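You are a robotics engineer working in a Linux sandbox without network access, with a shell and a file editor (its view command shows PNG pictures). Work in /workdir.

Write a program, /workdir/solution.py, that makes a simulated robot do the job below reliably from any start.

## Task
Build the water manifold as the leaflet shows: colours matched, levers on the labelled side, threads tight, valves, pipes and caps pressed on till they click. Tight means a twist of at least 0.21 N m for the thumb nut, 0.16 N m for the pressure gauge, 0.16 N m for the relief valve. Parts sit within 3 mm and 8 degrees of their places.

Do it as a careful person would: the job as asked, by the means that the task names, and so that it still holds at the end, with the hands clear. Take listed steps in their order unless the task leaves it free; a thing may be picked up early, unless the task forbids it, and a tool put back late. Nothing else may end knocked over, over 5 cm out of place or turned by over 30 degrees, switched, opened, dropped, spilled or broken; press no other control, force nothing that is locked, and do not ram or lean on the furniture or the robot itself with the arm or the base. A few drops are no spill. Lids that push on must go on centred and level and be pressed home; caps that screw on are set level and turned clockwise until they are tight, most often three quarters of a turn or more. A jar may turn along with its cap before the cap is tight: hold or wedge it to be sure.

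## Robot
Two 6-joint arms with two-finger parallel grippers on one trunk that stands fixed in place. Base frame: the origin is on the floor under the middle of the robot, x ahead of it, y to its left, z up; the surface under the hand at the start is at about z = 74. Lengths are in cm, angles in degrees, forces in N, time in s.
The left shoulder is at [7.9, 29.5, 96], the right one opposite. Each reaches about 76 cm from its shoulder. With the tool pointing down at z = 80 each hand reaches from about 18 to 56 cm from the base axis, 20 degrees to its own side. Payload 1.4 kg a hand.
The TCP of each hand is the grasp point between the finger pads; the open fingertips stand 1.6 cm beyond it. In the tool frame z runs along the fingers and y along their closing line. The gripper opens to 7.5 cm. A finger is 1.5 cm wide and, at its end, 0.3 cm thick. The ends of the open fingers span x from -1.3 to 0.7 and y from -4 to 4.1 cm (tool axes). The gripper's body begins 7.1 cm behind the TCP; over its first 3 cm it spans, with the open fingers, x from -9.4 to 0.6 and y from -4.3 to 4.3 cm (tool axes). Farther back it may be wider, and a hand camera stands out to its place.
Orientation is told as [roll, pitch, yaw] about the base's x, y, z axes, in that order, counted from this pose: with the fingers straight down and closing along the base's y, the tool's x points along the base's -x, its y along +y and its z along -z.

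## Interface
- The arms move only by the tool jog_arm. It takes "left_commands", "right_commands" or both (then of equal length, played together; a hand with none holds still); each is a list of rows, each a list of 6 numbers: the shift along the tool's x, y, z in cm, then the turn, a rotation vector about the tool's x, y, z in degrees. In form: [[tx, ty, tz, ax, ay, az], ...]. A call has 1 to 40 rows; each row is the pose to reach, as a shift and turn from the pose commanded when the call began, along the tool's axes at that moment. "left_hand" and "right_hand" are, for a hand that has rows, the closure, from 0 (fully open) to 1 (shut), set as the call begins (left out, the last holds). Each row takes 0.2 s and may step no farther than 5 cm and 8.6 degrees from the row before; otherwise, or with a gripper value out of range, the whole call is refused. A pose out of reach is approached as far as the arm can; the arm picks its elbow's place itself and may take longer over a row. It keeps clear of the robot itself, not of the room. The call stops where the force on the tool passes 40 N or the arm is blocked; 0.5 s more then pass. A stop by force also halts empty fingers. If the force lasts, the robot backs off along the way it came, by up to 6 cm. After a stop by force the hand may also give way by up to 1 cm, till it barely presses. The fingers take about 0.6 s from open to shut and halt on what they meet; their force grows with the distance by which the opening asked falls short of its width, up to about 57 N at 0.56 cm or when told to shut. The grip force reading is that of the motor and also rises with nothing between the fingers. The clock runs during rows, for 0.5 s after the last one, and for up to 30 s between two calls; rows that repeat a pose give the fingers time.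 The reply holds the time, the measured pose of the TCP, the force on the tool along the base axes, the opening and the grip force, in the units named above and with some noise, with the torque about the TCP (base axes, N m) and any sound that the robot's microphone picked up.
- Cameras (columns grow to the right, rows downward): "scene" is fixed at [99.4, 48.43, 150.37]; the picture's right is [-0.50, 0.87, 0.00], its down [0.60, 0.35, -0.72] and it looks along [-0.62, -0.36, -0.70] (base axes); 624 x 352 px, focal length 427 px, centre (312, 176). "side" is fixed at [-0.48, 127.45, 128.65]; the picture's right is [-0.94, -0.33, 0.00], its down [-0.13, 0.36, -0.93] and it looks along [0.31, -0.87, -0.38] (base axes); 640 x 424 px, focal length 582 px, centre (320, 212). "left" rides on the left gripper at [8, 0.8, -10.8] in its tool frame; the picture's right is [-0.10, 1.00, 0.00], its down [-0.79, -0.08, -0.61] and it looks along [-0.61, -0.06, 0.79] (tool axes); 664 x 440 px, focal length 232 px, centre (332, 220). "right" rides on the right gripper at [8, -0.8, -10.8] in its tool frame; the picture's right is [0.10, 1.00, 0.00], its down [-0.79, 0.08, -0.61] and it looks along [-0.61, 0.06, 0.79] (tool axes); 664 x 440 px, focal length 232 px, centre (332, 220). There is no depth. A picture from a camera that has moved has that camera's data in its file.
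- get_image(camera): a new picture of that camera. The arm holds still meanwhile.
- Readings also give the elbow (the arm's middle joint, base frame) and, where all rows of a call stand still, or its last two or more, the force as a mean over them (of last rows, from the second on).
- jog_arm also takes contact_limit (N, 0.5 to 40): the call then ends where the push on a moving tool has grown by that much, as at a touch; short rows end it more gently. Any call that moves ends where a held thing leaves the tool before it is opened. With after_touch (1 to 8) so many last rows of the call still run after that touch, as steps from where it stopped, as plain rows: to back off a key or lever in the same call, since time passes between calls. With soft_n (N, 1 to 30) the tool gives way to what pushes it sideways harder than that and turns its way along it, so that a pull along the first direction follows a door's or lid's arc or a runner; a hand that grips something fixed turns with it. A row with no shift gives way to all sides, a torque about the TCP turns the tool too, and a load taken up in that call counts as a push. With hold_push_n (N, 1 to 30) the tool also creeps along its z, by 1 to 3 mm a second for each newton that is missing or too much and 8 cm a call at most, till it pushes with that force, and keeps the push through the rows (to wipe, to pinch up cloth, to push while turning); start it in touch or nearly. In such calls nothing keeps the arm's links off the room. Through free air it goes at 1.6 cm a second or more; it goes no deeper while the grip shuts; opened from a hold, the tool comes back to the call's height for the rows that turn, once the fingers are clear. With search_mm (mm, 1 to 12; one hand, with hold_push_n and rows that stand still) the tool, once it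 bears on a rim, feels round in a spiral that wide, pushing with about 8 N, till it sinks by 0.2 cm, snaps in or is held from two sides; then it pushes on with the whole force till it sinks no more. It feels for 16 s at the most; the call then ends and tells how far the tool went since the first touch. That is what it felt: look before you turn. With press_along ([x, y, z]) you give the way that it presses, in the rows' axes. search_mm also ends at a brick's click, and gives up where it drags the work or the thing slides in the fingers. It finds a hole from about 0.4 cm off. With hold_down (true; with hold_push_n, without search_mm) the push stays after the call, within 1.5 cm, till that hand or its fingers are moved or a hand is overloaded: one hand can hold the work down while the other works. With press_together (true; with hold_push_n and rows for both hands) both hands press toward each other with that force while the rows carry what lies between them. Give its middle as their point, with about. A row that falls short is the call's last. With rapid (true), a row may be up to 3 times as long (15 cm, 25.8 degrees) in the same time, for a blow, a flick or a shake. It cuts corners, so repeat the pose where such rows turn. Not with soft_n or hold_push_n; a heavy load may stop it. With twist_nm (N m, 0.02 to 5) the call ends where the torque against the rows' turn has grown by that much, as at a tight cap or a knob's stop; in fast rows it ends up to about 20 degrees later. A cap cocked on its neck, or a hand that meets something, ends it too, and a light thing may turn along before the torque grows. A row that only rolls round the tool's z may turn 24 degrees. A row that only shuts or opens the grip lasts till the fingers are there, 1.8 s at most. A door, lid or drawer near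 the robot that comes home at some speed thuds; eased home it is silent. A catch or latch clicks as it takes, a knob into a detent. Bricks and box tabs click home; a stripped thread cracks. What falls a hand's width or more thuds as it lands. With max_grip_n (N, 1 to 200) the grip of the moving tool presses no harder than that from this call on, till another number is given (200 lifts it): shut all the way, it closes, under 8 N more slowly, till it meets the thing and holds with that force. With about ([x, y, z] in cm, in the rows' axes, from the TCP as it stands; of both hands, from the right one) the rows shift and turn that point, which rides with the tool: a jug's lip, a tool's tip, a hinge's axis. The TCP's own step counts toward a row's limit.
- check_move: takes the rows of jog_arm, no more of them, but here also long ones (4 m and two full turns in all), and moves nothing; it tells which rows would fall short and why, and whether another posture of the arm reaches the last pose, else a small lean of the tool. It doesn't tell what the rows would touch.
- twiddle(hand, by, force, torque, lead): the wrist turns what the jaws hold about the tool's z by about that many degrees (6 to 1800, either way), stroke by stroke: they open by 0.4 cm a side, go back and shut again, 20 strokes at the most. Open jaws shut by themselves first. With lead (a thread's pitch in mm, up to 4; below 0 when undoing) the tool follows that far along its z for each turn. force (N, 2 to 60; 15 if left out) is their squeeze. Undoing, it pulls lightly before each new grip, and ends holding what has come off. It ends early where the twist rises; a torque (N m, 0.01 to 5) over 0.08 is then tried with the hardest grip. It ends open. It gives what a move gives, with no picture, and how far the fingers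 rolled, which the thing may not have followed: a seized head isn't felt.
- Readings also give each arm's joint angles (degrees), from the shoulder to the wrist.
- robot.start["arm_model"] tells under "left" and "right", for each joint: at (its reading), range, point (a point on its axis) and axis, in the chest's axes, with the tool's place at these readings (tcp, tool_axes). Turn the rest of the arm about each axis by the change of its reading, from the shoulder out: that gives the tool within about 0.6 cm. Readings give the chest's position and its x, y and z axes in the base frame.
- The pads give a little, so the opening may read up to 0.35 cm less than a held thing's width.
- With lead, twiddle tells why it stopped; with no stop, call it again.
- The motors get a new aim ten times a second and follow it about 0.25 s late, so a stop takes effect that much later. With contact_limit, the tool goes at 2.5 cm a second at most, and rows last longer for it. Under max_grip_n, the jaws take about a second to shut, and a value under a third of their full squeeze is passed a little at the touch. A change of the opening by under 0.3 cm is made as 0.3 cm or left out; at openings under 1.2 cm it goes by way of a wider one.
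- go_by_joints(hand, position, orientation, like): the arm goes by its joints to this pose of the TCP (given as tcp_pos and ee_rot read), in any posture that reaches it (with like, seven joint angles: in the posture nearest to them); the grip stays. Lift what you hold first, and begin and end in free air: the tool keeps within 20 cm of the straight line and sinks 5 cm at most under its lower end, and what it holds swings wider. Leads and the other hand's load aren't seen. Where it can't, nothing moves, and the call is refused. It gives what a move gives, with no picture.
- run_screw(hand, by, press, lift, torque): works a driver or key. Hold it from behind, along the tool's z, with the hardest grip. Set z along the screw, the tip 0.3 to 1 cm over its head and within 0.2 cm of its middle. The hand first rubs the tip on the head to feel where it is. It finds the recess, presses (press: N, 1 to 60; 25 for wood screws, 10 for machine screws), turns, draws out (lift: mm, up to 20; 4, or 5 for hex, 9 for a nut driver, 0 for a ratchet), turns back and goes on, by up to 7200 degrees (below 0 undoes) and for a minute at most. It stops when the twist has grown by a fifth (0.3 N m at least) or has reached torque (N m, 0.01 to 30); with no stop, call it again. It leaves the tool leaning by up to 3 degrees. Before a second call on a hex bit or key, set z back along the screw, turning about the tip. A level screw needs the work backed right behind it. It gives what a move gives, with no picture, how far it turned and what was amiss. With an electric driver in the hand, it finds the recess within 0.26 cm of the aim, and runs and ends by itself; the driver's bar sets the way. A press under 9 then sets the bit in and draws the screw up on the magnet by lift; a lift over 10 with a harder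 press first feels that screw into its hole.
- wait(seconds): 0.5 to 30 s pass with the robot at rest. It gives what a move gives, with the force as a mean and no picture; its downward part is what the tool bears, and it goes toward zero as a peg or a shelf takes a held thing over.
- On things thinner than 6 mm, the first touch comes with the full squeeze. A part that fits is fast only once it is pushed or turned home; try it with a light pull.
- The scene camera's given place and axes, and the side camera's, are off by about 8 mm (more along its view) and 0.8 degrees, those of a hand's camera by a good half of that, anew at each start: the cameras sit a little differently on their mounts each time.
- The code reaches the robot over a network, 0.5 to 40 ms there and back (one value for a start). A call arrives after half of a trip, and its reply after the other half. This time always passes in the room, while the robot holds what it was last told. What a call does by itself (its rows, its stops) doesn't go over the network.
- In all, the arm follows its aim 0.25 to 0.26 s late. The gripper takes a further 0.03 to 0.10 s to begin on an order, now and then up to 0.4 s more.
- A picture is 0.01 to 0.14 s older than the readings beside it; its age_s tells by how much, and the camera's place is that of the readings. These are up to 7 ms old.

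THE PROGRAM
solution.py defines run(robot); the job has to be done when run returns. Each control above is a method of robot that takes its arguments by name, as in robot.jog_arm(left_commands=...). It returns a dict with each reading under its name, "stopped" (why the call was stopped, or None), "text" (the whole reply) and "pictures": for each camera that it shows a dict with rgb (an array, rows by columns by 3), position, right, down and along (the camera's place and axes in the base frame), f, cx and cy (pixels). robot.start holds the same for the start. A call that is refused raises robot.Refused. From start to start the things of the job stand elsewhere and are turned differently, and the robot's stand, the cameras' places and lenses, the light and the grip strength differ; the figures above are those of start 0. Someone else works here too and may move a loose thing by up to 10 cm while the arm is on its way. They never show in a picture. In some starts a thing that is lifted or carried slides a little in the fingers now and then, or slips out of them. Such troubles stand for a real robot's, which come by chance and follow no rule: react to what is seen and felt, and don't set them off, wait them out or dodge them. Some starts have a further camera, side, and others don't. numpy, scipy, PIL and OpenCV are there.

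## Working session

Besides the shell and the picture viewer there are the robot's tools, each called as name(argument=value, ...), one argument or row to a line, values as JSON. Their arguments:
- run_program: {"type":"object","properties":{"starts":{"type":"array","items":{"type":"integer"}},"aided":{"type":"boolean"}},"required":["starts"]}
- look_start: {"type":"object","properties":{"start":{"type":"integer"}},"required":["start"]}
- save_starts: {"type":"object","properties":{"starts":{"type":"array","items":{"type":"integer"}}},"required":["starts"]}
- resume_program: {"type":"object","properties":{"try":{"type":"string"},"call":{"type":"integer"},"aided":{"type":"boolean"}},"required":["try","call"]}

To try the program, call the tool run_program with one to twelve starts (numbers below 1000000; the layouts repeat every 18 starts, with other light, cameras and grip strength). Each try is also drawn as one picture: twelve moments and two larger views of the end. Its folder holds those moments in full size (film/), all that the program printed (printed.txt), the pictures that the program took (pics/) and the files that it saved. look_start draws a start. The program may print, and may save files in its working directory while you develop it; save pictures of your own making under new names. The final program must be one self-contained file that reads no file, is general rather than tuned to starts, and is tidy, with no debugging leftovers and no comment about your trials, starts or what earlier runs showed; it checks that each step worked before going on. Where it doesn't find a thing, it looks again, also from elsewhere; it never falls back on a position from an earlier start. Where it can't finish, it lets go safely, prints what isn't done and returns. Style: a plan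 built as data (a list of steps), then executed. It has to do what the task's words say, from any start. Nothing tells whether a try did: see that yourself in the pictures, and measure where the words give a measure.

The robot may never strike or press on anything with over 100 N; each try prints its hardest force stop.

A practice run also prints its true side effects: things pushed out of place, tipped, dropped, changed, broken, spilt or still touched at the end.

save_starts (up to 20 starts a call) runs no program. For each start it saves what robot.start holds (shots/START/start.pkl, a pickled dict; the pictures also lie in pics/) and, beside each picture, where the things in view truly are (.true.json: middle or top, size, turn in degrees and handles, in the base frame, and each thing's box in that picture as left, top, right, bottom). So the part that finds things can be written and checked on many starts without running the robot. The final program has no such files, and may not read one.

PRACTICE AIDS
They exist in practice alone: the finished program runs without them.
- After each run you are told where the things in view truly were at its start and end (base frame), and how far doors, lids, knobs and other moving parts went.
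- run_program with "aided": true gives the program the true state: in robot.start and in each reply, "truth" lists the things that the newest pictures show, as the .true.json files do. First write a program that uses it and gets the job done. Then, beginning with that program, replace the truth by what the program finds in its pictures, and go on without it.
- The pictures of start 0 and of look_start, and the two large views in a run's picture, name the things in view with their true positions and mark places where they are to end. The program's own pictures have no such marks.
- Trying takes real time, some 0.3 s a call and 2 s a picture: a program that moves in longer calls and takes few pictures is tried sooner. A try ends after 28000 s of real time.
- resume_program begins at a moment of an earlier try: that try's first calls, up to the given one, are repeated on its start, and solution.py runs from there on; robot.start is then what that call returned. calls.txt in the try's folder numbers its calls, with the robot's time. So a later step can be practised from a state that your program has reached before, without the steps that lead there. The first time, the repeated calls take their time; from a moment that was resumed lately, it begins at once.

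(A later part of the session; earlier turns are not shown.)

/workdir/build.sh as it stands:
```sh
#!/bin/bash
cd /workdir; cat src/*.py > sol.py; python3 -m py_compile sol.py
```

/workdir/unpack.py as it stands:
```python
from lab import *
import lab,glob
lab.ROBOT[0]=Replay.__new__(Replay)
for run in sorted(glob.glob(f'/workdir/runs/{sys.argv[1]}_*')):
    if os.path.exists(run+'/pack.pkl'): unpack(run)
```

```bash
cd /workdir && cat src/85_joints.py; for r in runs/02[5-9]_* runs/03*; do s=${r##*start}; d=$(grep -a "checkpoint END" $r/dbg.txt 2>/dev/null | sed 's/.*done //'); echo "$((s%18)) ${r#runs/} ${d:--}"; done | sort -n | awk '{a[$1]=a[$1]" "$2":"$3} END{for(k=0;k<18;k++) print k,a[k]}'
```

```text
# ---------------------------------------------------------------- making parts fast

@dataclass
class Loose:
    """A part that slides down over a stud and lies there.

    Its foot meets its mate at the rise above its seat, and it has found its way once it is lower by the entry.
    It then sinks till it stands proud of its seat by no more than a certain height.
    """
    rise: float
    entry: float
    spins, felt, hop, proud = 0, False, (0.6,), np.inf

    def strain(self, arm, tools, point):
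        """What it costs the arm to make the part fast from each of these poses."""
        return np.zeros(tools.shape[:-2])

    def fasten(self, arm, descent, fresh):
        """Gives whether the part is fast. One that is fresh on its mate may be left for a better grasp."""
        descent.sink(1.1)
        return descent.height < 0.4


@dataclass
class Threaded(Loose):
    """A part that is screwed down, stroke by stroke, till it takes a twist in N m. The pace is the turn of a row."""
    pitch: float
    turns: float
    twist: float
    pace: float
    spins, felt = 3, True

    def strain(self, arm, tools, point):
        return 4.5 * np.clip((leaning(tools) - 22 * DEG) / (20 * DEG), 0, 1)

    def fasten(self, arm, descent, fresh):
        if fresh and leaning(arm.tool) > 45 * DEG:
            return False
        screw, stops = Screw(arm, self, descent.height), 0
        if not fresh:
            screw.regrip()
            if screw.tighten():
                return True
        while screw.turned < 2 * math.pi * (self.turns + 3) and stops < 8:
            stopped_at = screw.stroke()
            screw.regrip()
            if stopped_at is not None:
                if screw.tighten():
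                    return True
                stops += 1
                screw.last = max(stopped_at - 6 * DEG, screw.first + 35 * DEG)
                screw.regrip()
        return False


class Screw:
    """Turns the held part clockwise about its own upright axis, however the hand leans."""

    def __init__(self, arm, thread, height):
        self.arm, self.thread, self.height = arm, thread, max(height, 0.0)
        self.axis = arm.load[:3, 3]
        self.home = pose(self.axis, about(Z, heading(arm.load))) @ inverse(arm.hold)
        self.turned, self.angle, self.trim, self.frictions = 0.0, 0.0, 0.0, [0.08]
        _, self.first, self.last, self.opening = max(self.strokes(margin) for margin in (0.85, 0.65, 0.5))
        arm.line(self.home)
        log('  screw from', round(self.first / DEG), 'to', round(self.last / DEG), 'opening', round(self.opening, 2), 'height', round(self.height, 2))

    def strokes(self, margin):
        """The worth, the ends and the opening of the longest stroke with the fingers so far from the part."""
        arm, angles = self.arm, np.arange(-50, 101, 5) * DEG
        obstacles, opening = arm.scene.obstacles(arm.held), arm.width + 2 * margin
        joints = arm.solve(shifted(self.tool(angles), -self.height * Z))
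        free = np.array([arm.chain.margin(each) > 2 * DEG and obstacles.gap(arm.balls_at(each, opening), 0.4) > 0.3
                         and arm.own_gap(each, opening) > 0.1 for each in joints])
        runs, middle = ndimage.label(free)[0], abs(angles - 20 * DEG).argmin()
        if not free[middle]:
            return -margin, 5 * DEG, 40 * DEG, opening
        first, last = angles[runs == runs[middle]][[0, -1]]
        return (last - first) * margin ** 0.3, min(first, last - 35 * DEG), last, opening

    def tool(self, angle):
        sunk = min(self.thread.pitch * self.turned / (2 * math.pi), self.height)
        return shifted(swing(about(Z, -angle), self.axis) @ self.home, -sunk * Z)

    def turn_to(self, angle, pace=8 * DEG, width=None, **options):
        """Turns the hand; where the fingers are to move, it waits for them first."""
        arm = self.arm
        angles = np.linspace(self.angle, angle, int(abs(angle - self.angle) / pace) + 2)
        joints = arm.solve(shifted(self.tool(angles), self.trim * Z))
        if not np.isfinite(joints).all():
            raise Trouble(f"the {arm.side} arm cannot turn the {arm.held.kind.name}")
        poses = list(arm.chain.forward(joints)[0])
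        reply = arm.play(poses[1:] if width is None else [arm.command, *poses], width, **options)
        self.angle = -twist_between(self.home, arm.tool)[2] if reply["stopped"] else angle
        if arm.emptied:
            raise Trouble(f"the fingers lost the {arm.held.kind.name}")
        return reply

    def stroke(self):
        """Shuts the fingers and turns. Gives the angle at which a twist has stopped that, if one has."""
        start = self.angle
        reply = self.turn_to(self.last, self.thread.pace, 0.0, twist_nm=self.thread.twist + 0.09)
        self.turned += max(self.angle - start, 0)
        log('    stroke', round(self.turned / DEG), tw(self.tool(self.angle), self.arm.tool), self.arm.moment, self.arm.width, force(self.arm), reply["stopped"] and round(self.angle / DEG), truth(self.arm))
        if reply["stopped"]:
            return self.angle
        self.frictions.append(min(abs(self.arm.moment[2]), 0.2))
        return None

    def regrip(self):
        """Opens the fingers and turns them back to where the strokes begin; that is sooner once they meet something."""
        if self.turn_to(self.first, width=self.opening, twist_nm=0.4 + max(self.arm.moment[2], 0))["stopped"]:
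            log('    regrip stopped', round(self.angle / DEG), self.arm.moment)
            self.first = np.clip(self.angle + 8 * DEG, self.first, self.last - 35 * DEG)
            self.turn_to(self.first, width=self.opening)
        self.trim = np.clip(self.trim + 0.6 * (self.tool(self.first) - self.arm.tool)[2, 3], -0.6, 0.6)

    def tighten(self):
        """Shuts the fingers and turns on in small steps. Gives whether it is the part itself that bears the twist."""
        twists, friction = [0.0, 0.0], np.median(self.frictions)
        self.turn_to(self.first, width=0.0)
        while self.angle < self.first + 25 * DEG and min(twists[-2:]) < self.thread.twist + 0.15:
            self.turn_to(self.angle + (1.5 if twists[-1] > 0.1 else 2.5) * DEG)
            twists.append(self.arm.moment[2] - friction)
        self.turned += self.angle - self.first
        log('    tighten', np.array(twists[2:]), 'friction', friction, tw(self.tool(self.angle), self.arm.tool), truth(self.arm))
        return min(twists[-2:]) > self.thread.twist + 0.07


@dataclass
class Snapped(Loose):
    """A part that is pressed on till it clicks. It is lifted clear between the places that it feels at."""
    felt, hop = True, (1.5, 1.5)

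    def strain(self, arm, tools, point):
        most = arm.chain.most_push(arm.solve(tools), apply(inverse(arm.calibration.foot), point))
        return 4.5 * np.clip((40 - most) / 20, 0, 1) ** 1.5

    def fasten(self, arm, descent, fresh):
        part, press, push = arm.held, Press(arm, descent), 3.0
        log('  most push', round(press.most))
        if fresh and press.most < 18:
            return part.clicked
        while not part.clicked and push < press.most:
            push = min(push + 2.5, press.most)
            if press.bear(push)["stopped"]:
                return part.clicked
        for push in (min(push + 2, press.most), 0.6 * push, 0.25 * push, 0):
            if press.bear(push)["stopped"]:
                break
        return part.clicked


@dataclass
class Socketed(Snapped):
    """A long part that is pressed into a socket. It would tip in fingers that lean much."""
    proud = 0.6

    def strain(self, arm, tools, point):
        return super().strain(arm, tools, point) + 12 * np.clip((leaning(tools) - 30 * DEG) / (12 * DEG), 0, 1)


class Press:
    """Pushes the held part straight down. The soft joints are each set ahead by what their share of the push needs."""

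    def __init__(self, arm, descent):
        self.arm, self.descent, self.trim, self.bend = arm, descent, np.zeros(3), np.zeros(6)
        self.upright = pose(arm.load[:3, 3], about(Z, heading(arm.load)))
        self.point = apply(inverse(arm.calibration.foot), arm.load[:3, 3])
        self.most = min(arm.chain.most_push(arm.joints, self.point), 42.0)

    @property
    def actual(self):
        """The part's pose, allowing for the bend that the motors do not tell."""
        return self.arm.tool_at(self.arm.joints - self.bend) @ self.arm.hold

    def bear(self, push):
        arm, actual = self.arm, self.actual
        self.upright[2, 3] = actual[2, 3]
        self.trim = 0.85 * self.trim + np.clip(0.5 * twist_between(actual, self.upright)[:3], -DEG, DEG)
        torques = push * arm.chain.levers(arm.joints, self.point)
        self.bend = 0.62 * arm.calibration.give * torques
        joints = arm.reach(nudged(self.upright, np.r_[self.trim, 0, 0, 0]) @ inverse(arm.hold))
        joints = joints + self.descent.sag + self.bend + torques / Chain.STIFFNESS
        reply = arm.play(arm.path(arm.chain.forward(joints)[0], 2.0))
        log('    press', round(push), tw(self.descent.seat, self.actual), 'trim', self.trim / DEG, force(arm), arm.moment, reply["stopped"], heard(reply), truth(arm))
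        if arm.emptied:
            raise Trouble(f"the fingers lost the {arm.held.kind.name}")
        return reply
0  025_start36:-
1  025_start37:-
2  025_start38:-
3  025_start39:-
4  025_start40:-
5  025_start41:-
6 
7 
8 
9 
10 
11 
12 
13 
14 
15 
16 
17 bash: runs/026_sol: value too great for base (error token is "026_sol")
```

```bash
cd /workdir && for r in runs/02[5-9]_start* runs/03*_start*; do s=${r##*start}; d=$(grep -a "checkpoint END" $r/dbg.txt 2>/dev/null | sed 's/.*done //'); echo "$((s%18)) ${r#runs/} ${d:--}"; done | sort -n | awk '{a[$1]=a[$1]" "$2":"$3} END{for(k=0;k<18;k++) print k,a[k]}'; ls runs | head -100 | tr '\n' ' '
```

```text
0  025_start36:- 026_start36:- 030_start54:0
1  025_start37:- 026_start37:- 030_start55:14 031_start73:-
2  025_start38:- 030_start56:19
3  025_start39:- 026_start39:- 030_start57:19 031_start75:19
4  025_start40:- 027_start4:- 030_start58:0
5  025_start41:- 030_start59:- 031_start77:19
6  028_start42:- 031_start78:6
7  028_start43:- 030_start61:16 031_start79:19
8  028_start44:-
9  028_start45:- 029_start45:- 030_start63:19 031_start81:19
10  028_start46:- 031_start82:19
11  028_start47:- 030_start65:0 031_start83:19
12  028_start48:- 031_start84:19
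13  027_start13:- 028_start49:-
14  027_start14:- 028_start50:- 031_start86:10
15  027_start15:- 028_start51:- 030_start69:19 031_start87:19
16  030_start52:19
17  030_start53:19 031_start89:19
002_start0 003_start0 004_start0 004_start1 004_start2 005_start0 006_start0 007_start1 008_start0 009_start1 010_start1 010_start26 010_start7 011_start20 011_start21 011_start22 011_start23 011_start24 011_start27 011_start29 012_start0 013_start0 014_start0 015_start0 016_start0 017_start0 018_start0 019_start0 020_start0 021_start0 022_start0 023_start0 024_start0 025_start36 025_start37 025_start38 025_start39 025_start40 025_start41 026_sol.py 026_sol_final.py 026_start36 026_start37 026_start39 027_start13 027_start14 027_start15 027_start4 028_sol.py 028_start42 028_start43 028_start44 028_start45 028_start46 028_start47 028_start48 028_start49 028_start50 028_start51 029_start45 030_start52 030_start53 030_start54 030_start55 030_start56 030_start57 030_start58 030_start59 030_start61 030_start63 030_start65 030_start69 031_start73 031_start75 031_start77 031_start78 031_start79 031_start81 031_start82 031_start83 031_start84 031_start86 031_start87 031_start89 
```

```bash
cd /workdir && printf '101 twist\n93 twist\n92 drop\n95 drop\n' > drops.txt && ./build.sh && rm -rf tmp/src_032 && cp -r src tmp/src_032
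```

```text
(no output)
```

run_program(
  starts=[90,91,92,93,94,95,96,97,98,101,103,104],
  aided=true,
)

```text
start 90: the program ran to its end; ended at 2599 s after 1869 calls; force stops 0; side effects: none; picture: runs/032_start90/film.png
truly, at the start (base frame, cm): mounting plate middle [45.5, 4.0, 76.7], turned -90.0 degrees; manifold bar middle [28.7, 3.0, 76.1], turned -82.0 degrees; spacer sleeve middle [34.3, 53.0, 75.1], turned -124.0 degrees; spacer sleeve middle [39.8, 52.7, 75.1], turned 149.0 degrees; thumb nut middle [31.5, 46.4, 75.2], turned -84.0 degrees; thumb nut middle [29.4, 37.6, 75.2], turned 178.0 degrees; blue lever valve middle [56.5, 39.4, 75.0], turned -8.0 degrees; blue pipe middle [48.5, -25.7, 77.8], turned -90.0 degrees; test cap middle [41.0, -20.1, 75.5], turned -90.0 degrees; red lever valve middle [42.7, 43.4, 75.4], turned 85.0 degrees; red pipe middle [45.1, -47.8, 74.9], turned -139.0 degrees; test cap middle [41.0, -25.7, 75.5], turned -90.0 degrees; white lever valve middle [47.5, 28.1, 76.9], turned -90.0 degrees; white pipe middle [48.5, -20.1, 77.8], turned -90.0 degrees; test cap middle [41.0, -31.3, 75.5], turned -90.0 degrees; green lever valve middle [44.7, 38.4, 75.4], turned -9.0 degrees
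truly, at the end (base frame, cm): mounting plate middle [45.6, 4.0, 76.7], turned -90.0 degrees; manifold bar middle [44.3, 4.1, 79.2], turned -90.0 degrees; spacer sleeve middle [45.7, -11.3, 76.0], turned 148.0 degrees; spacer sleeve middle [45.6, 19.2, 76.0], turned 92.0 degrees; thumb nut middle [45.6, -11.2, 78.3], turned 178.0 degrees; thumb nut middle [45.6, 19.2, 78.3], turned -108.0 degrees; blue lever valve middle [44.9, 10.8, 82.4], turned -91.0 degrees; blue pipe middle [45.5, 10.8, 86.9], turned -76.0 degrees; test cap middle [45.5, 10.8, 90.1], turned -13.0 degrees; red lever valve middle [45.0, 6.3, 82.4], turned -91.0 degrees; red pipe middle [45.5, 6.3, 86.9], turned -93.0 degrees; test cap middle [45.5, 6.3, 90.1], turned -13.0 degrees; white lever valve middle [45.0, 1.8, 82.4], turned -90.0 degrees; white pipe middle [45.5, 1.8, 86.9], turned -88.0 degrees; test cap middle [45.5, 1.8, 90.1], turned -57.0 degrees; green lever valve middle [45.0, -2.7, 82.4], turned -88.0 degrees
valve 2: the red lever valve slipped out of the left hand
valve 4: the green lever valve slipped out of the right hand

start 91: the program ran to its end; ended at 2315 s after 1708 calls; force stops 0; side effects: none; picture: runs/032_start91/film.png
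truly, at the start (base frame, cm): mounting plate middle [35.5, -1.0, 76.7], turned -90.0 degrees; manifold bar middle [19.0, -1.6, 76.1], turned -90.0 degrees; spacer sleeve middle [18.2, 46.2, 75.1], turned 6.0 degrees; spacer sleeve middle [19.4, 41.5, 75.5], turned 74.0 degrees; thumb nut middle [31.3, 40.3, 75.2], turned 115.0 degrees; thumb nut middle [27.3, 32.7, 75.2], turned -155.0 degrees; blue lever valve middle [37.5, 28.7, 76.9], turned -90.0 degrees; blue pipe middle [38.5, -30.7, 77.8], turned -90.0 degrees; test cap middle [31.0, -25.1, 75.5], turned -90.0 degrees; red lever valve middle [36.1, 35.5, 75.4], turned -89.0 degrees; red pipe middle [35.5, -49.4, 74.9], turned -87.0 degrees; test cap middle [26.4, -40.9, 75.5], turned 89.0 degrees; white lever valve middle [37.5, 23.1, 76.9], turned -90.0 degrees; white pipe middle [38.5, -25.1, 77.8], turned -90.0 degrees; test cap middle [31.0, -36.3, 75.5], turned -90.0 degrees; green lever valve middle [49.3, 37.7, 75.0], turned 16.0 degrees
truly, at the end (base frame, cm): mounting plate middle [35.7, -1.0, 76.7], turned -89.0 degrees; manifold bar middle [34.4, -0.9, 79.2], turned -89.0 degrees; spacer sleeve middle [35.9, -16.2, 76.0], turned 102.0 degrees; spacer sleeve middle [35.4, 14.2, 76.0], turned 20.0 degrees; thumb nut middle [36.0, -16.2, 78.3], turned -11.0 degrees; thumb nut middle [35.4, 14.2, 78.3], turned -100.0 degrees; blue lever valve middle [34.9, 5.8, 82.4], turned -89.0 degrees; blue pipe middle [35.5, 5.8, 86.9], turned 1.0 degrees; test cap middle [35.5, 5.8, 90.1], turned -68.0 degrees; red lever valve middle [35.0, 1.3, 82.4], turned -88.0 degrees; red pipe middle [35.6, 1.3, 86.9], turned -132.0 degrees; test cap middle [35.6, -3.2, 90.1], turned -160.0 degrees; white lever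 valve middle [35.1, -3.2, 82.4], turned -89.0 degrees; white pipe middle [35.7, -3.2, 86.9], turned -53.0 degrees; test cap middle [35.6, 1.3, 90.1], turned -7.0 degrees; green lever valve middle [35.2, -7.7, 82.4], turned -87.0 degrees

start 92: the program ran to its end; ended at 2404 s after 1738 calls; force stops 0; side effects: none; picture: runs/032_start92/film.png
truly, at the start (base frame, cm): mounting plate middle [45.5, 9.0, 76.7], turned -90.0 degrees; manifold bar middle [28.1, 7.8, 76.1], turned -96.0 degrees; spacer sleeve middle [30.0, 39.3, 75.5], turned -118.0 degrees; spacer sleeve middle [36.3, 43.0, 75.5], turned -61.0 degrees; thumb nut middle [39.5, 55.4, 74.8], turned -109.0 degrees; thumb nut middle [39.0, 35.5, 75.2], turned -90.0 degrees; blue lever valve middle [43.3, 49.5, 75.4], turned 137.0 degrees; blue pipe middle [48.5, -20.7, 77.8], turned -90.0 degrees; test cap middle [41.0, -15.1, 75.5], turned -90.0 degrees; red lever valve middle [51.2, 45.1, 75.4], turned -177.0 degrees; red pipe middle [35.5, -34.2, 75.3], turned -87.0 degrees; test cap middle [35.4, -29.9, 75.5], turned -6.0 degrees; white lever valve middle [59.6, 39.4, 75.0], turned -125.0 degrees; white pipe middle [48.5, -15.1, 77.8], turned -90.0 degrees; test cap middle [43.9, -29.6, 75.5], turned 58.0 degrees; green lever valve middle [43.0, 43.2, 75.4], turned -80.0 degrees
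truly, at the end (base frame, cm): mounting plate middle [45.5, 9.0, 76.7], turned -90.0 degrees; manifold bar middle [28.1, 7.8, 76.1], turned -96.0 degrees; spacer sleeve middle [30.0, 39.3, 75.5], turned -118.0 degrees; spacer sleeve middle [47.7, 4.8, 76.0], turned -156.0 degrees; thumb nut middle [39.5, 55.4, 74.8], turned -109.0 degrees; thumb nut middle [36.4, 33.1, 75.7], turned 127.0 degrees; blue lever valve middle [43.4, 49.5, 75.5], turned 139.0 degrees; blue pipe middle [51.7, -27.8, 77.8], turned -99.0 degrees; test cap middle [31.3, -11.9, 75.1], turned 95.0 degrees; red lever valve middle [51.2, 44.7, 75.5], turned -173.0 degrees; red pipe middle [36.3, -37.8, 75.3], turned -102.0 degrees; test cap middle [36.9, -33.7, 75.5], turned -19.0 degrees; white lever valve middle [37.9, -2.3, 75.7], turned -104.0 degrees; white pipe middle [43.3, 3.9, 78.4], turned 59.0 degrees; test cap middle [42.7, 9.3, 76.0], turned 90.0 degrees; green lever valve middle [39.3, 8.0, 75.1], turned 180.0 degrees

start 93: the program ran to its end; ended at 2266 s after 1719 calls; force stops 0; side effects: none; picture: runs/032_start93/film.png
truly, at the start (base frame, cm): mounting plate middle [35.5, -6.0, 76.7], turned -90.0 degrees; manifold bar middle [19.6, -5.0, 76.1], turned -90.0 degrees; spacer sleeve middle [24.5, 43.0, 75.1], turned -113.0 degrees; spacer sleeve middle [26.1, 25.8, 75.5], turned 10.0 degrees; thumb nut middle [28.0, 34.1, 75.2], turned -22.0 degrees; thumb nut middle [29.0, 20.5, 75.2], turned -90.0 degrees; blue lever valve middle [46.8, 27.7, 75.0], turned 95.0 degrees; blue pipe middle [38.5, -35.7, 77.8], turned -90.0 degrees; test cap middle [26.7, -44.8, 75.5], turned -115.0 degrees; red lever valve middle [37.5, 34.9, 76.9],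 turned -90.0 degrees; red pipe middle [22.8, -54.2, 74.9], turned -87.0 degrees; test cap middle [31.0, -35.7, 75.5], turned -90.0 degrees; white lever valve middle [37.5, 18.1, 76.9], turned -90.0 degrees; white pipe middle [38.5, -30.1, 77.8], turned -90.0 degrees; test cap middle [31.6, -45.1, 75.5], turned 19.0 degrees; green lever valve middle [39.0, 30.3, 76.9], turned -71.0 degrees
truly, at the end (base frame, cm): mounting plate middle [35.6, -6.0, 76.7], turned -90.0 degrees; manifold bar middle [34.3, -6.1, 79.2], turned -90.0 degrees; spacer sleeve middle [35.7, -21.3, 76.0], turned 97.0 degrees; spacer sleeve middle [35.6, 9.1, 76.0], turned 39.0 degrees; thumb nut middle [35.7, -21.2, 78.3], turned 163.0 degrees; thumb nut middle [35.5, 9.2, 78.3], turned -120.0 degrees; blue lever valve middle [34.9, 0.6, 82.4], turned -90.0 degrees; blue pipe middle [35.5, 0.6, 86.9], turned -31.0 degrees; test cap middle [35.5, -8.4, 90.1], turned -24.0 degrees; red lever valve middle [34.9, -3.9, 82.4], turned -91.0 degrees; red pipe middle [35.5, -3.9, 86.9], turned -150.0 degrees; test cap middle [35.5, 0.6, 90.1], turned -17.0 degrees; white lever valve middle [35.0, -8.4, 82.4], turned -89.0 degrees; white pipe middle [35.5, -8.4, 86.9], turned -59.0 degrees; test cap middle [35.5, -3.9, 90.1], turned 65.0 degrees; green lever valve middle [35.0, -12.9, 82.4], turned -89.0 degrees
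lever check at valve 1: the blue lever valve had to be turned by 12 degrees
lever check at valve 2: the red lever valve had to be turned by -8 degrees
lever check at valve 4: the green lever valve had to be turned by 18 degrees
cap 2: the test cap is not where it was

start 94: the program ran to its end; ended at 2740 s after 2058 calls; force stops 0; side effects: none; picture: runs/032_start94/film.png
truly, at the start (base frame, cm): mounting plate middle [35.5, -1.0, 76.7], turned -90.0 degrees; manifold bar middle [18.4, -1.0, 76.1], turned -91.0 degrees; spacer sleeve middle [20.2, 26.5, 75.5], turned -2.0 degrees; spacer sleeve middle [23.8, 33.7, 75.5], turned 100.0 degrees; thumb nut middle [29.0, 46.8, 74.8], turned -33.0 degrees; thumb nut middle [31.5, 34.2, 75.2], turned 156.0 degrees; blue lever valve middle [49.8, 32.4, 75.0], turned 39.0 degrees; blue pipe middle [38.5, -30.7, 77.8], turned -90.0 degrees; test cap middle [31.0, -25.1, 75.5], turned -90.0 degrees; red lever valve middle [46.5, 42.4, 75.0], turned -7.0 degrees; red pipe middle [28.3, -52.0, 74.9], turned 96.0 degrees; test cap middle [31.0, -30.7, 75.5], turned -90.0 degrees; white lever valve middle [46.5, 23.8, 75.0], turned -160.0 degrees; white pipe middle [38.5, -25.1, 77.8], turned -90.0 degrees; test cap middle [18.0, -40.0, 75.5], turned 147.0 degrees; green lever valve middle [40.3, 31.4, 75.4], turned -138.0 degrees
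truly, at the end (base frame, cm): mounting plate middle [35.5, -1.1, 76.7], turned -90.0 degrees; manifold bar middle [34.3, -1.2, 79.2], turned -90.0 degrees; spacer sleeve middle [35.6, 14.0, 76.0], turned -40.0 degrees; spacer sleeve middle [35.6, -16.3, 76.0], turned -43.0 degrees; thumb nut middle [35.5, -16.3, 78.3], turned -178.0 degrees; thumb nut middle [35.6, 14.1, 78.3], turned 36.0 degrees; blue lever valve middle [35.0, 5.5, 82.4], turned -89.0 degrees; blue pipe middle [35.5, 5.5, 86.9], turned -43.0 degrees; test cap middle [35.5, 5.5, 90.1], turned -82.0 degrees; red lever valve middle [35.0, 1.0, 82.4], turned -90.0 degrees; red pipe middle [35.5, 1.0, 86.9], turned -162.0 degrees; test cap middle [35.5, 1.0, 90.1], turned -39.0 degrees; white lever valve middle [35.0, -3.5, 82.4], turned -89.0 degrees; white pipe middle [35.5, -3.5, 86.9], turned -53.0 degrees; test cap middle [35.6, -8.0, 90.1], turned 65.0 degrees; green lever valve middle [35.0, -8.0, 82.4], turned -89.0 degrees
thumb nut at the far end: the fingers did not shut on the thumb nut as they should
thumb nut at the far end: the thumb nut is not where it was
pipe 4: the fingers do not get down to the green pipe
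pipe 4: the fingers do not get down to the green pipe
cap 3: the test cap is not where it was
cap 3: the right arm was stopped: a row fell short
cap 3: the fingers do not get down to the test cap
cap 4: the right arm was stopped: a row fell short

start 95: the program ran to its end; ended at 2402 s after 1760 calls; force stops 0; side effects: none; picture: runs/032_start95/film.png
truly, at the start (base frame, cm): mounting plate middle [35.5, 9.0, 76.7], turned -90.0 degrees; manifold bar middle [21.0, 7.7, 76.1], turned -95.0 degrees; spacer sleeve middle [24.7, 46.1, 75.5], turned 42.0 degrees; spacer sleeve middle [18.1, 47.4, 75.5], turned -154.0 degrees; thumb nut middle [15.6, 56.9, 74.8], turned -54.0 degrees; thumb nut middle [18.6, 40.2, 75.2], turned -75.0 degrees; blue lever valve middle [40.7, 42.8, 75.4], turned 57.0 degrees; blue pipe middle [38.5, -20.7, 77.8], turned -90.0 degrees; test cap middle [33.1, -29.6, 75.5], turned 39.0 degrees; red lever valve middle [46.5, 53.3, 75.0], turned 2.0 degrees; red pipe middle [29.2, -39.7, 74.9], turned 45.0 degrees; test cap middle [31.0, -20.7, 75.5], turned -90.0 degrees; white lever valve middle [47.1, 39.2, 75.0], turned -73.0 degrees; white pipe middle [38.5, -15.1, 77.8], turned -90.0 degrees; test cap middle [24.1, -21.3, 75.5], turned -11.0 degrees; green lever valve middle [34.9, 46.4, 75.4], turned 9.0 degrees
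truly, at the end (base frame, cm): mounting plate middle [35.5, 9.0, 76.7], turned -90.0 degrees; manifold bar middle [21.0, 7.7, 76.1], turned -95.0 degrees; spacer sleeve middle [25.3, 44.2, 75.5], turned 47.0 degrees; spacer sleeve middle [19.8, 45.4, 75.4], turned 140.0 degrees; thumb nut middle [31.6, 9.1, 76.2], turned -114.0 degrees; thumb nut middle [20.3, 37.1, 75.2], turned -57.0 degrees; blue lever valve middle [41.9, 41.8, 75.5], turned 45.0 degrees; blue pipe middle [33.3, 4.8, 78.3], turned -150.0 degrees; test cap middle [33.0, -29.6, 75.5], turned 39.0 degrees; red lever valve middle [32.7, 0.7, 77.4], turned -87.0 degrees; red pipe middle [29.5, -2.0, 75.4], turned -52.0 degrees; test cap middle [31.0, -20.6, 75.5], turned -90.0 degrees; white lever valve middle [44.2, 14.7, 75.1], turned 92.0 degrees; white pipe middle [37.5, -21.6, 78.9], turned -83.0 degrees; test cap middle [24.0, -21.3, 75.5], turned -11.0 degrees; green lever valve middle [40.8, 20.3, 75.7], turned 163.0 degrees

start 96: the program ran to its end; ended at 2678 s after 2029 calls; force stops 0; side effects: none; picture: runs/032_start96/film.png
truly, at the start (base frame, cm): mounting plate middle [45.5, 14.0, 76.7], turned -90.0 degrees; manifold bar middle [31.5, 13.2, 76.1], turned -89.0 degrees; spacer sleeve middle [40.1, 62.9, 75.1], turned -25.0 degrees; spacer sleeve middle [39.4, 47.9, 75.5], turned 24.0 degrees; thumb nut middle [32.1, 62.8, 74.8], turned 7.0 degrees; thumb nut middle [39.0, 40.5, 75.2], turned -90.0 degrees; blue lever valve middle [47.4, 43.7, 76.9], turned -90.0 degrees; blue pipe middle [48.5, -15.7, 77.8], turned -90.0 degrees; test cap middle [28.3, -18.8, 75.5], turned 64.0 degrees; red lever valve middle [44.0, 55.7, 75.4], turned -68.0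 degrees; red pipe middle [55.9, -30.6, 74.9], turned -22.0 degrees; test cap middle [33.6, -14.7, 75.5], turned 93.0 degrees; white lever valve middle [47.4, 38.1, 76.9], turned -90.0 degrees; white pipe middle [52.1, -23.7, 75.3], turned -176.0 degrees; test cap middle [30.0, -24.9, 75.5], turned 118.0 degrees; green lever valve middle [56.9, 46.0, 75.0], turned -26.0 degrees
truly, at the end (base frame, cm): mounting plate middle [45.8, 14.0, 76.7], turned -89.0 degrees; manifold bar middle [44.5, 14.1, 79.2], turned -89.0 degrees; spacer sleeve middle [46.1, -1.2, 76.0], turned -99.0 degrees; spacer sleeve middle [45.6, 29.2, 76.0], turned -5.0 degrees; thumb nut middle [46.0, -1.2, 78.3], turned -112.0 degrees; thumb nut middle [45.5, 29.2, 78.3], turned -67.0 degrees; blue lever valve middle [45.0, 20.9, 82.4], turned -88.0 degrees; blue pipe middle [45.6, 20.9, 86.9], turned -31.0 degrees; test cap middle [45.7, 16.4, 90.1], turned 126.0 degrees; red lever valve middle [45.1, 16.4, 82.4], turned -88.0 degrees; red pipe middle [45.7, 16.4, 86.9], turned -103.0 degrees; test cap middle [45.6, 20.9, 90.1], turned 124.0 degrees; white lever valve middle [45.2, 11.9, 82.4], turned -88.0 degrees; white pipe middle [45.7, 11.9, 86.9], turned -28.0 degrees; test cap middle [45.7, 7.4, 90.1], turned -172.0 degrees; green lever valve middle [45.2, 7.4, 82.4], turned -90.0 degrees
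valve 2: the left arm was stopped: a row fell short
pipe 4: the green pipe is not home yet
cap 2: the fingers do not get down to the test cap
cap 3: the test cap is not where it was
cap 3: the fingers do not get down to the test cap

start 97: the program ran to its end; ended at 2679 s after 2016 calls; force stops 0; side effects: none; picture: runs/032_start97/film.png
truly, at the start (base frame, cm): mounting plate middle [50.5, 14.0, 76.7], turned -90.0 degrees; manifold bar middle [33.7, 15.5, 76.1], turned -86.0 degrees; spacer sleeve middle [37.6, 50.8, 75.5], turned -40.0 degrees; spacer sleeve middle [34.4, 45.9, 75.5], turned -159.0 degrees; thumb nut middle [44.7, 56.0, 75.2], turned 164.0 degrees; thumb nut middle [44.0, 47.5, 75.2], turned -125.0 degrees; blue lever valve middle [52.5, 43.7, 76.9], turned -90.0 degrees; blue pipe middle [53.5, -15.7, 77.8], turned -90.0 degrees; test cap middle [46.0, -10.1, 75.5], turned -90.0 degrees; red lever valve middle [55.5, 55.7, 75.4], turned 139.0 degrees; red pipe middle [58.9, -36.3, 74.9], turned 169.0 degrees; test cap middle [37.2, -8.2, 75.5], turned -6.0 degrees; white lever valve middle [63.5, 43.0, 75.0], turned 117.0 degrees; white pipe middle [53.5, -10.1, 77.8], turned -90.0 degrees; test cap middle [46.0, -21.3, 75.5], turned -90.0 degrees; green lever valve middle [61.6, 54.1, 75.0], turned 89.0 degrees
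truly, at the end (base frame, cm): mounting plate middle [50.4, 14.0, 76.7], turned -90.0 degrees; manifold bar middle [49.2, 14.1, 79.2], turned -90.0 degrees; spacer sleeve middle [50.6, -1.2, 76.0], turned -61.0 degrees; spacer sleeve middle [50.4, 29.2, 76.0], turned 170.0 degrees; thumb nut middle [50.5, -1.2, 78.3], turned 94.0 degrees; thumb nut middle [50.3, 29.2, 78.3], turned -109.0 degrees; blue lever valve middle [49.8, 20.8, 82.4], turned -88.0 degrees; blue pipe middle [50.3, 20.8, 86.9], turned -31.0 degrees; test cap middle [50.3, 20.8, 90.1], turned -14.0 degrees; red lever valve middle [49.8, 16.3, 82.4], turned -89.0 degrees; red pipe middle [50.3, 16.3, 86.9], turned -13.0 degrees; test cap middle [50.3, 16.3, 90.1], turned 70.0 degrees; white lever valve middle [49.8, 11.8, 82.4], turned -88.0 degrees; white pipe middle [50.4, 11.8, 86.9], turned -58.0 degrees; test cap middle [50.4, 11.8, 90.1], turned -43.0 degrees; green lever valve middle [49.8, 7.3, 82.4], turned -90.0 degrees
pipe 2: the red pipe is not where it was
pipe 4: the green pipe slipped out of the left hand

start 98: the program ran to its end; ended at 2423 s after 1772 calls; force stops 0; side effects: none; picture: runs/032_start98/film.png
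truly, at the start (base frame, cm): mounting plate middle [40.5, -1.0, 76.7], turned -90.0 degrees; manifold bar middle [26.1, -1.9, 76.1], turned -87.0 degrees; spacer sleeve middle [29.9, 46.0, 75.1], turned 109.0 degrees; spacer sleeve middle [22.7, 29.4, 75.5], turned -40.0 degrees; thumb nut middle [24.8, 34.9, 75.2], turned 68.0 degrees; thumb nut middle [24.1, 47.9, 74.8], turned -158.0 degrees; blue lever valve middle [48.0, 32.2, 76.9], turned 100.0 degrees; blue pipe middle [43.5, -30.7, 77.8], turned -90.0 degrees; test cap middle [36.0, -25.1, 75.5], turned -90.0 degrees; red lever valve middle [39.6, 40.4, 75.4], turned 44.0 degrees; red pipe middle [28.9, -49.8, 74.9], turned -124.0 degrees; test cap middle [36.0, -30.7, 75.5], turned -90.0 degrees; white lever valve middle [42.5, 23.1, 76.9], turned -90.0 degrees; white pipe middle [54.6, -39.1, 74.9], turned -125.0 degrees; test cap middle [36.0, -36.3, 75.5], turned -90.0 degrees; green lever valve middle [39.6, 34.0, 75.4], turned 148.0 degrees
truly, at the end (base frame, cm): mounting plate middle [42.9, 31.7, 76.7], turned -74.0 degrees; manifold bar middle [41.7, 31.3, 79.2], turned -74.0 degrees; spacer sleeve middle [47.0, 17.1, 76.0], turned -26.0 degrees; spacer sleeve middle [38.9, 46.3, 76.0], turned 3.0 degrees; thumb nut middle [38.8, 46.3, 78.3], turned 122.0 degrees; thumb nut middle [47.1, 17.1, 78.3], turned -13.0 degrees; blue lever valve middle [40.5, 37.9, 82.4], turned -75.0 degrees; blue pipe middle [41.0, 38.1, 86.9], turned -28.0 degrees; test cap middle [41.0, 38.1, 90.1], turned -31.0 degrees; red lever valve middle [41.7, 33.7, 82.7], turned -72.0 degrees; red pipe middle [42.2, 34.0, 87.1], turned -144.0 degrees; test cap middle [42.1, 34.2, 90.4], turned -12.0 degrees; white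 lever valve middle [43.0, 29.3, 82.5], turned -73.0 degrees; white pipe middle [43.8, 29.4, 86.9], turned -149.0 degrees; test cap middle [43.9, 29.4, 90.2], turned -15.0 degrees; green lever valve middle [44.3, 24.8, 82.5], turned -74.0 degrees
last lever check at valve 3: the white lever valve had to be turned by 7 degrees
last lever check at valve 3: the white lever valve had to be turned by -9 degrees
last lever check at valve 3: the lever of the white lever valve is not to be seen
last lever check at valve 3: the lever of the white lever valve is not to be seen
last lever check at valve 4: the lever of the green lever valve is not to be seen
last lever check at valve 4: the lever of the green lever valve is not to be seen
last lever check at valve 4: the lever of the green lever valve is not to be seen
last lever check at valve 4: the lever of the green lever valve is not to be seen

start 101: the program ran to its end; ended at 412 s after 325 calls; force stops 0; side effects: none; picture: runs/032_start101/film.png
truly, at the start (base frame, cm): mounting plate middle [50.5, 4.0, 76.7], turned -90.0 degrees; manifold bar middle [36.1, 3.4, 76.1], turned -91.0 degrees; spacer sleeve middle [36.3, 46.8, 75.5], turned 93.0 degrees; spacer sleeve middle [31.6, 52.1, 75.1], turned -19.0 degrees; thumb nut middle [34.3, 36.7, 75.2], turned -156.0 degrees; thumb nut middle [40.0, 53.2, 74.8], turned 59.0 degrees; blue lever valve middle [48.5, 45.7, 75.4], turned -112.0 degrees; blue pipe middle [61.5, -34.2, 74.9], turned 13.0 degrees; test cap middle [46.0, -20.1, 75.5], turned -90.0 degrees; red lever valve middle [62.0, 31.5, 75.0], turned -19.0 degrees; red pipe middle [40.0, -39.1, 75.3], turned -85.0 degrees; test cap middle [34.4, -28.9, 75.5], turned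 -4.0 degrees; white lever valve middle [52.5, 28.1, 76.9], turned -90.0 degrees; white pipe middle [53.5, -20.1, 77.8], turned -90.0 degrees; test cap middle [56.0, -36.0, 75.5], turned 128.0 degrees; green lever valve middle [56.7, 41.5, 75.5], turned -9.0 degrees
truly, at the end (base frame, cm): mounting plate middle [50.5, 4.0, 76.7], turned -90.0 degrees; manifold bar middle [36.1, 3.4, 76.1], turned -91.0 degrees; spacer sleeve middle [50.6, 19.2, 76.0], turned 77.0 degrees; spacer sleeve middle [50.5, -11.3, 76.0], turned -112.0 degrees; thumb nut middle [34.3, 36.7, 75.2], turned -156.0 degrees; thumb nut middle [40.0, 53.2, 74.8], turned 59.0 degrees; blue lever valve middle [48.5, 45.7, 75.4], turned -112.0 degrees; blue pipe middle [61.5, -34.2, 74.9], turned 13.0 degrees; test cap middle [46.0, -20.1, 75.5], turned -90.0 degrees; red lever valve middle [62.0, 31.5, 75.0], turned -19.0 degrees; red pipe middle [40.0, -39.1, 75.3], turned -85.0 degrees; test cap middle [34.4, -28.9, 75.5], turned -4.0 degrees; white lever valve middle [52.5, 28.1, 76.9], turned -90.0 degrees; white pipe middle [53.5, -20.1, 77.8], turned -90.0 degrees; test cap middle [56.0, -36.0, 75.5], turned 128.0 degrees; green lever valve middle [56.7, 41.5, 75.5], turned -9.0 degrees
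spacer at the inlet end: the spacer sleeve is not where it was
bar: no arm can bring the manifold bar to its place
bar: no arm can bring the manifold bar to its place
bar: no arm can bring the manifold bar to its place
bar: no arm can bring the manifold bar to its place
bar: no arm can bring the manifold bar to its place
bar: no arm can bring the manifold bar to its place
bar: no arm can bring the manifold bar to its place
bar: no arm can bring the manifold bar to its place
bar: no arm can bring the manifold bar to its place
bar: no arm can bring the manifold bar to its place
bar: no arm can bring the manifold bar to its place
bar: no arm can bring the manifold bar to its place

start 103: the program ran to its end; ended at 2395 s after 1739 calls; force stops 0; side effects: none; picture: runs/032_start103/film.png
truly, at the start (base frame, cm): mounting plate middle [45.5, -1.0, 76.7], turned -90.0 degrees; manifold bar middle [28.4, -1.8, 76.1], turned -83.0 degrees; spacer sleeve middle [41.1, 37.4, 75.5], turned -134.0 degrees; spacer sleeve middle [33.5, 33.3, 75.5], turned -91.0 degrees; thumb nut middle [38.9, 47.7, 74.8], turned -107.0 degrees; thumb nut middle [39.0, 25.5, 75.2], turned -90.0 degrees; blue lever valve middle [56.3, 41.6, 75.0], turned -3.0 degrees; blue pipe middle [48.5, -30.7, 77.8], turned -90.0 degrees; test cap middle [41.0, -25.1, 75.5], turned -90.0 degrees; red lever valve middle [45.7, 35.0, 75.5], turned -1.0 degrees; red pipe middle [50.9, -47.4, 74.9], turned -87.0 degrees; test cap middle [31.9, -25.8, 75.5], turned 7.0 degrees; white lever valve middle [47.5, 23.1, 76.9], turned -90.0 degrees; white pipe middle [48.5, -25.1, 77.8], turned -90.0 degrees; test cap middle [41.0, -36.3, 75.5], turned -90.0 degrees; green lever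 valve middle [56.7, 31.1, 75.0], turned -3.0 degrees
truly, at the end (base frame, cm): mounting plate middle [45.6, -1.0, 76.7], turned -90.0 degrees; manifold bar middle [44.3, -1.1, 79.2], turned -90.0 degrees; spacer sleeve middle [45.7, -16.2, 76.0], turned 179.0 degrees; spacer sleeve middle [45.6, 14.2, 76.0], turned -139.0 degrees; thumb nut middle [45.7, -16.2, 78.3], turned -171.0 degrees; thumb nut middle [45.5, 14.2, 78.3], turned -48.0 degrees; blue lever valve middle [44.9, 5.6, 82.4], turned -90.0 degrees; blue pipe middle [45.5, 5.6, 86.9], turned -16.0 degrees; test cap middle [45.5, 5.6, 90.1], turned -17.0 degrees; red lever valve middle [44.9, 1.1, 82.4], turned -88.0 degrees; red pipe middle [45.5, 1.1, 86.9], turned 150.0 degrees; test cap middle [45.5, 1.1, 90.1], turned -8.0 degrees; white lever valve middle [45.0, -3.4, 82.4], turned -90.0 degrees; white pipe middle [45.5, -3.4, 86.9], turned -93.0 degrees; test cap middle [45.5, -3.4, 90.1], turned -46.0 degrees; green lever valve middle [45.0, -7.9, 82.4], turned -90.0 degrees

start 104: the program ran to its end; ended at 2506 s after 1905 calls; force stops 0; side effects: none; picture: runs/032_start104/film.png
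truly, at the start (base frame, cm): mounting plate middle [45.5, 4.0, 76.7], turned -90.0 degrees; manifold bar middle [32.0, 4.0, 76.1], turned -90.0 degrees; spacer sleeve middle [28.9, 35.6, 75.5], turned -137.0 degrees; spacer sleeve middle [29.3, 47.1, 75.5], turned 168.0 degrees; thumb nut middle [35.9, 40.1, 75.2], turned 53.0 degrees; thumb nut middle [37.3, 52.5, 74.8], turned 111.0 degrees; blue lever valve middle [49.3, 47.2, 76.9], turned -173.0 degrees; blue pipe middle [48.5, -25.7, 77.8], turned -90.0 degrees; test cap middle [41.0, -20.1, 75.5], turned -90.0 degrees; red lever valve middle [43.8, 46.1, 75.6], turned 29.0 degrees; red pipe middle [53.5, -44.6, 74.9], turned -47.0 degrees; test cap middle [28.3, -20.0, 75.5], turned -156.0 degrees; white lever valve middle [47.5, 28.1, 76.9], turned -90.0 degrees; white pipe middle [48.5, -20.1, 77.8], turned -90.0 degrees; test cap middle [34.7, -18.0, 75.5], turned -154.0 degrees; green lever valve middle [51.1, 36.9, 75.4], turned -83.0 degrees
truly, at the end (base frame, cm): mounting plate middle [45.6, 4.0, 76.7], turned -90.0 degrees; manifold bar middle [44.3, 4.1, 79.2], turned -90.0 degrees; spacer sleeve middle [45.6, 19.2, 76.0], turned -167.0 degrees; spacer sleeve middle [45.7, -11.2, 76.0], turned 16.0 degrees; thumb nut middle [45.5, 19.2, 78.3], turned 127.0 degrees; thumb nut middle [45.6, -11.2, 78.3], turned 81.0 degrees; blue lever valve middle [44.9, 10.8, 82.4], turned -88.0 degrees; blue pipe middle [45.5, 10.9, 86.9], turned -45.0 degrees; test cap middle [45.5, 10.9, 90.1], turned -27.0 degrees; red lever valve middle [45.0, 6.3, 82.4], turned -88.0 degrees; red pipe middle [45.5, 6.4, 86.9], turned -92.0 degrees; test cap middle [45.5, 1.9, 90.1], turned -126.0 degrees; white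 lever valve middle [45.0, 1.8, 82.4], turned -89.0 degrees; white pipe middle [45.5, 1.9, 86.9], turned -121.0 degrees; test cap middle [45.5, 6.4, 90.1], turned -138.0 degrees; green lever valve middle [45.0, -2.6, 82.4], turned -92.0 degrees
valve 2: the red lever valve slipped out of the left hand
```

```bash
cd /workdir && ls runs/032_start98 && ./py unpack.py 032 && grep -a -n "checkpoint\|TROUBLE\|!!" runs/032_start98/dbg.txt | cut -c1-170 | tail -50
```

```text
calls.txt
dbg.txt
film
film.png
log.pkl
pack.pkl
pics
printed.txt
solution.py
24:[120] checkpoint prepared real 419 cpu 26
25:[120] checkpoint == spacer at the inlet end sim 171.8
53:[158] checkpoint == spacer at the far end sim 225.6
80:[204] checkpoint == bar sim 274.3
113:[260] checkpoint == thumb nut at the inlet end sim 333.2
185:[400]    !! left stopped in row 5 (left hand): the torque grew by the amount asked; the commanded pose is now the measured one  [ 3.4 -0.8 -1.3]
189:[418] checkpoint == thumb nut at the far end sim 638.1
279:[590]    !! right stopped in row 7 (right hand): the torque grew by the amount asked; the commanded pose is now the measured one  [-2.3 -0.7  0.3]
282:[610]    !! right stopped in row 4 (right hand): the torque grew by the amount asked; the commanded pose is now the measured one  [-3.1 -0.1 -0.7]
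286:[620] checkpoint == pressure gauge sim 982.4
316:[670]    !! right stopped in row 20 (right hand): the torque grew by the amount asked; the commanded pose is now the measured one  [ 0.4  1.1 -0.3]
320:[684] checkpoint == relief valve sim 1126.6
350:[731]    !! right stopped in row 20 (right hand): the torque grew by the amount asked; the commanded pose is now the measured one  [-0.5  0.8  0.2]
354:[745] checkpoint == valve 1 sim 1262.5
395:[809] checkpoint == valve 2 sim 1330.5
471:[927] checkpoint == valve 3 sim 1462.7
510:[979] checkpoint == valve 4 sim 1510.6
582:[1106] checkpoint == lever check at valve 1 sim 1650.1
584:[1110] checkpoint == lever check at valve 2 sim 1660.0
586:[1113] checkpoint == lever check at valve 3 sim 1662.7
588:[1117] checkpoint == lever check at valve 4 sim 1673.1
590:[1120] checkpoint == pipe 1 sim 1675.6
627:[1168] checkpoint == pipe 2 sim 1720.9
696:[1282] checkpoint == pipe 3 sim 1850.8
750:[1365] checkpoint == pipe 4 sim 1940.3
786:[1410] checkpoint == cap 1 sim 1983.3
819:[1463] checkpoint == cap 2 sim 2033.3
854:[1517] checkpoint == cap 3 sim 2084.7
893:[1576] checkpoint == cap 4 sim 2140.7
929:[1622] checkpoint == last lever check at valve 1 sim 2187.9
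931:[1626] checkpoint == last lever check at valve 2 sim 2197.4
933:[1629] checkpoint == last lever check at valve 3 sim 2201.7
954:[1675] TROUBLE last lever check at valve 3 the white lever valve had to be turned by 7 degrees 
955:[1675] checkpoint == last lever check at valve 3 sim 2272.6
973:[1714] TROUBLE last lever check at valve 3 the white lever valve had to be turned by -9 degrees 
974:[1716] checkpoint == last lever check at valve 3 sim 2332.9
981:[1726] TROUBLE last lever check at valve 3 the lever of the white lever valve is not to be seen 
982:[1726] checkpoint == last lever check at valve 3 sim 2352.0
986:[1735] TROUBLE last lever check at valve 3 the lever of the white lever valve is not to be seen 
987:[1735] checkpoint == last lever check at valve 4 sim 2367.2
991:[1744] TROUBLE last lever check at valve 4 the lever of the green lever valve is not to be seen 
992:[1744] checkpoint == last lever check at valve 4 sim 2379.4
996:[1753] TROUBLE last lever check at valve 4 the lever of the green lever valve is not to be seen 
997:[1753] checkpoint == last lever check at valve 4 sim 2392.5
1001:[1762] TROUBLE last lever check at valve 4 the lever of the green lever valve is not to be seen 
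1002:[1762] checkpoint == last lever check at valve 4 sim 2405.5
1006:[1771] TROUBLE last lever check at valve 4 the lever of the green lever valve is not to be seen 
1007:[1772] checkpoint END real 6622 cpu 131 sim 2423.0 rss 211 done 25
```

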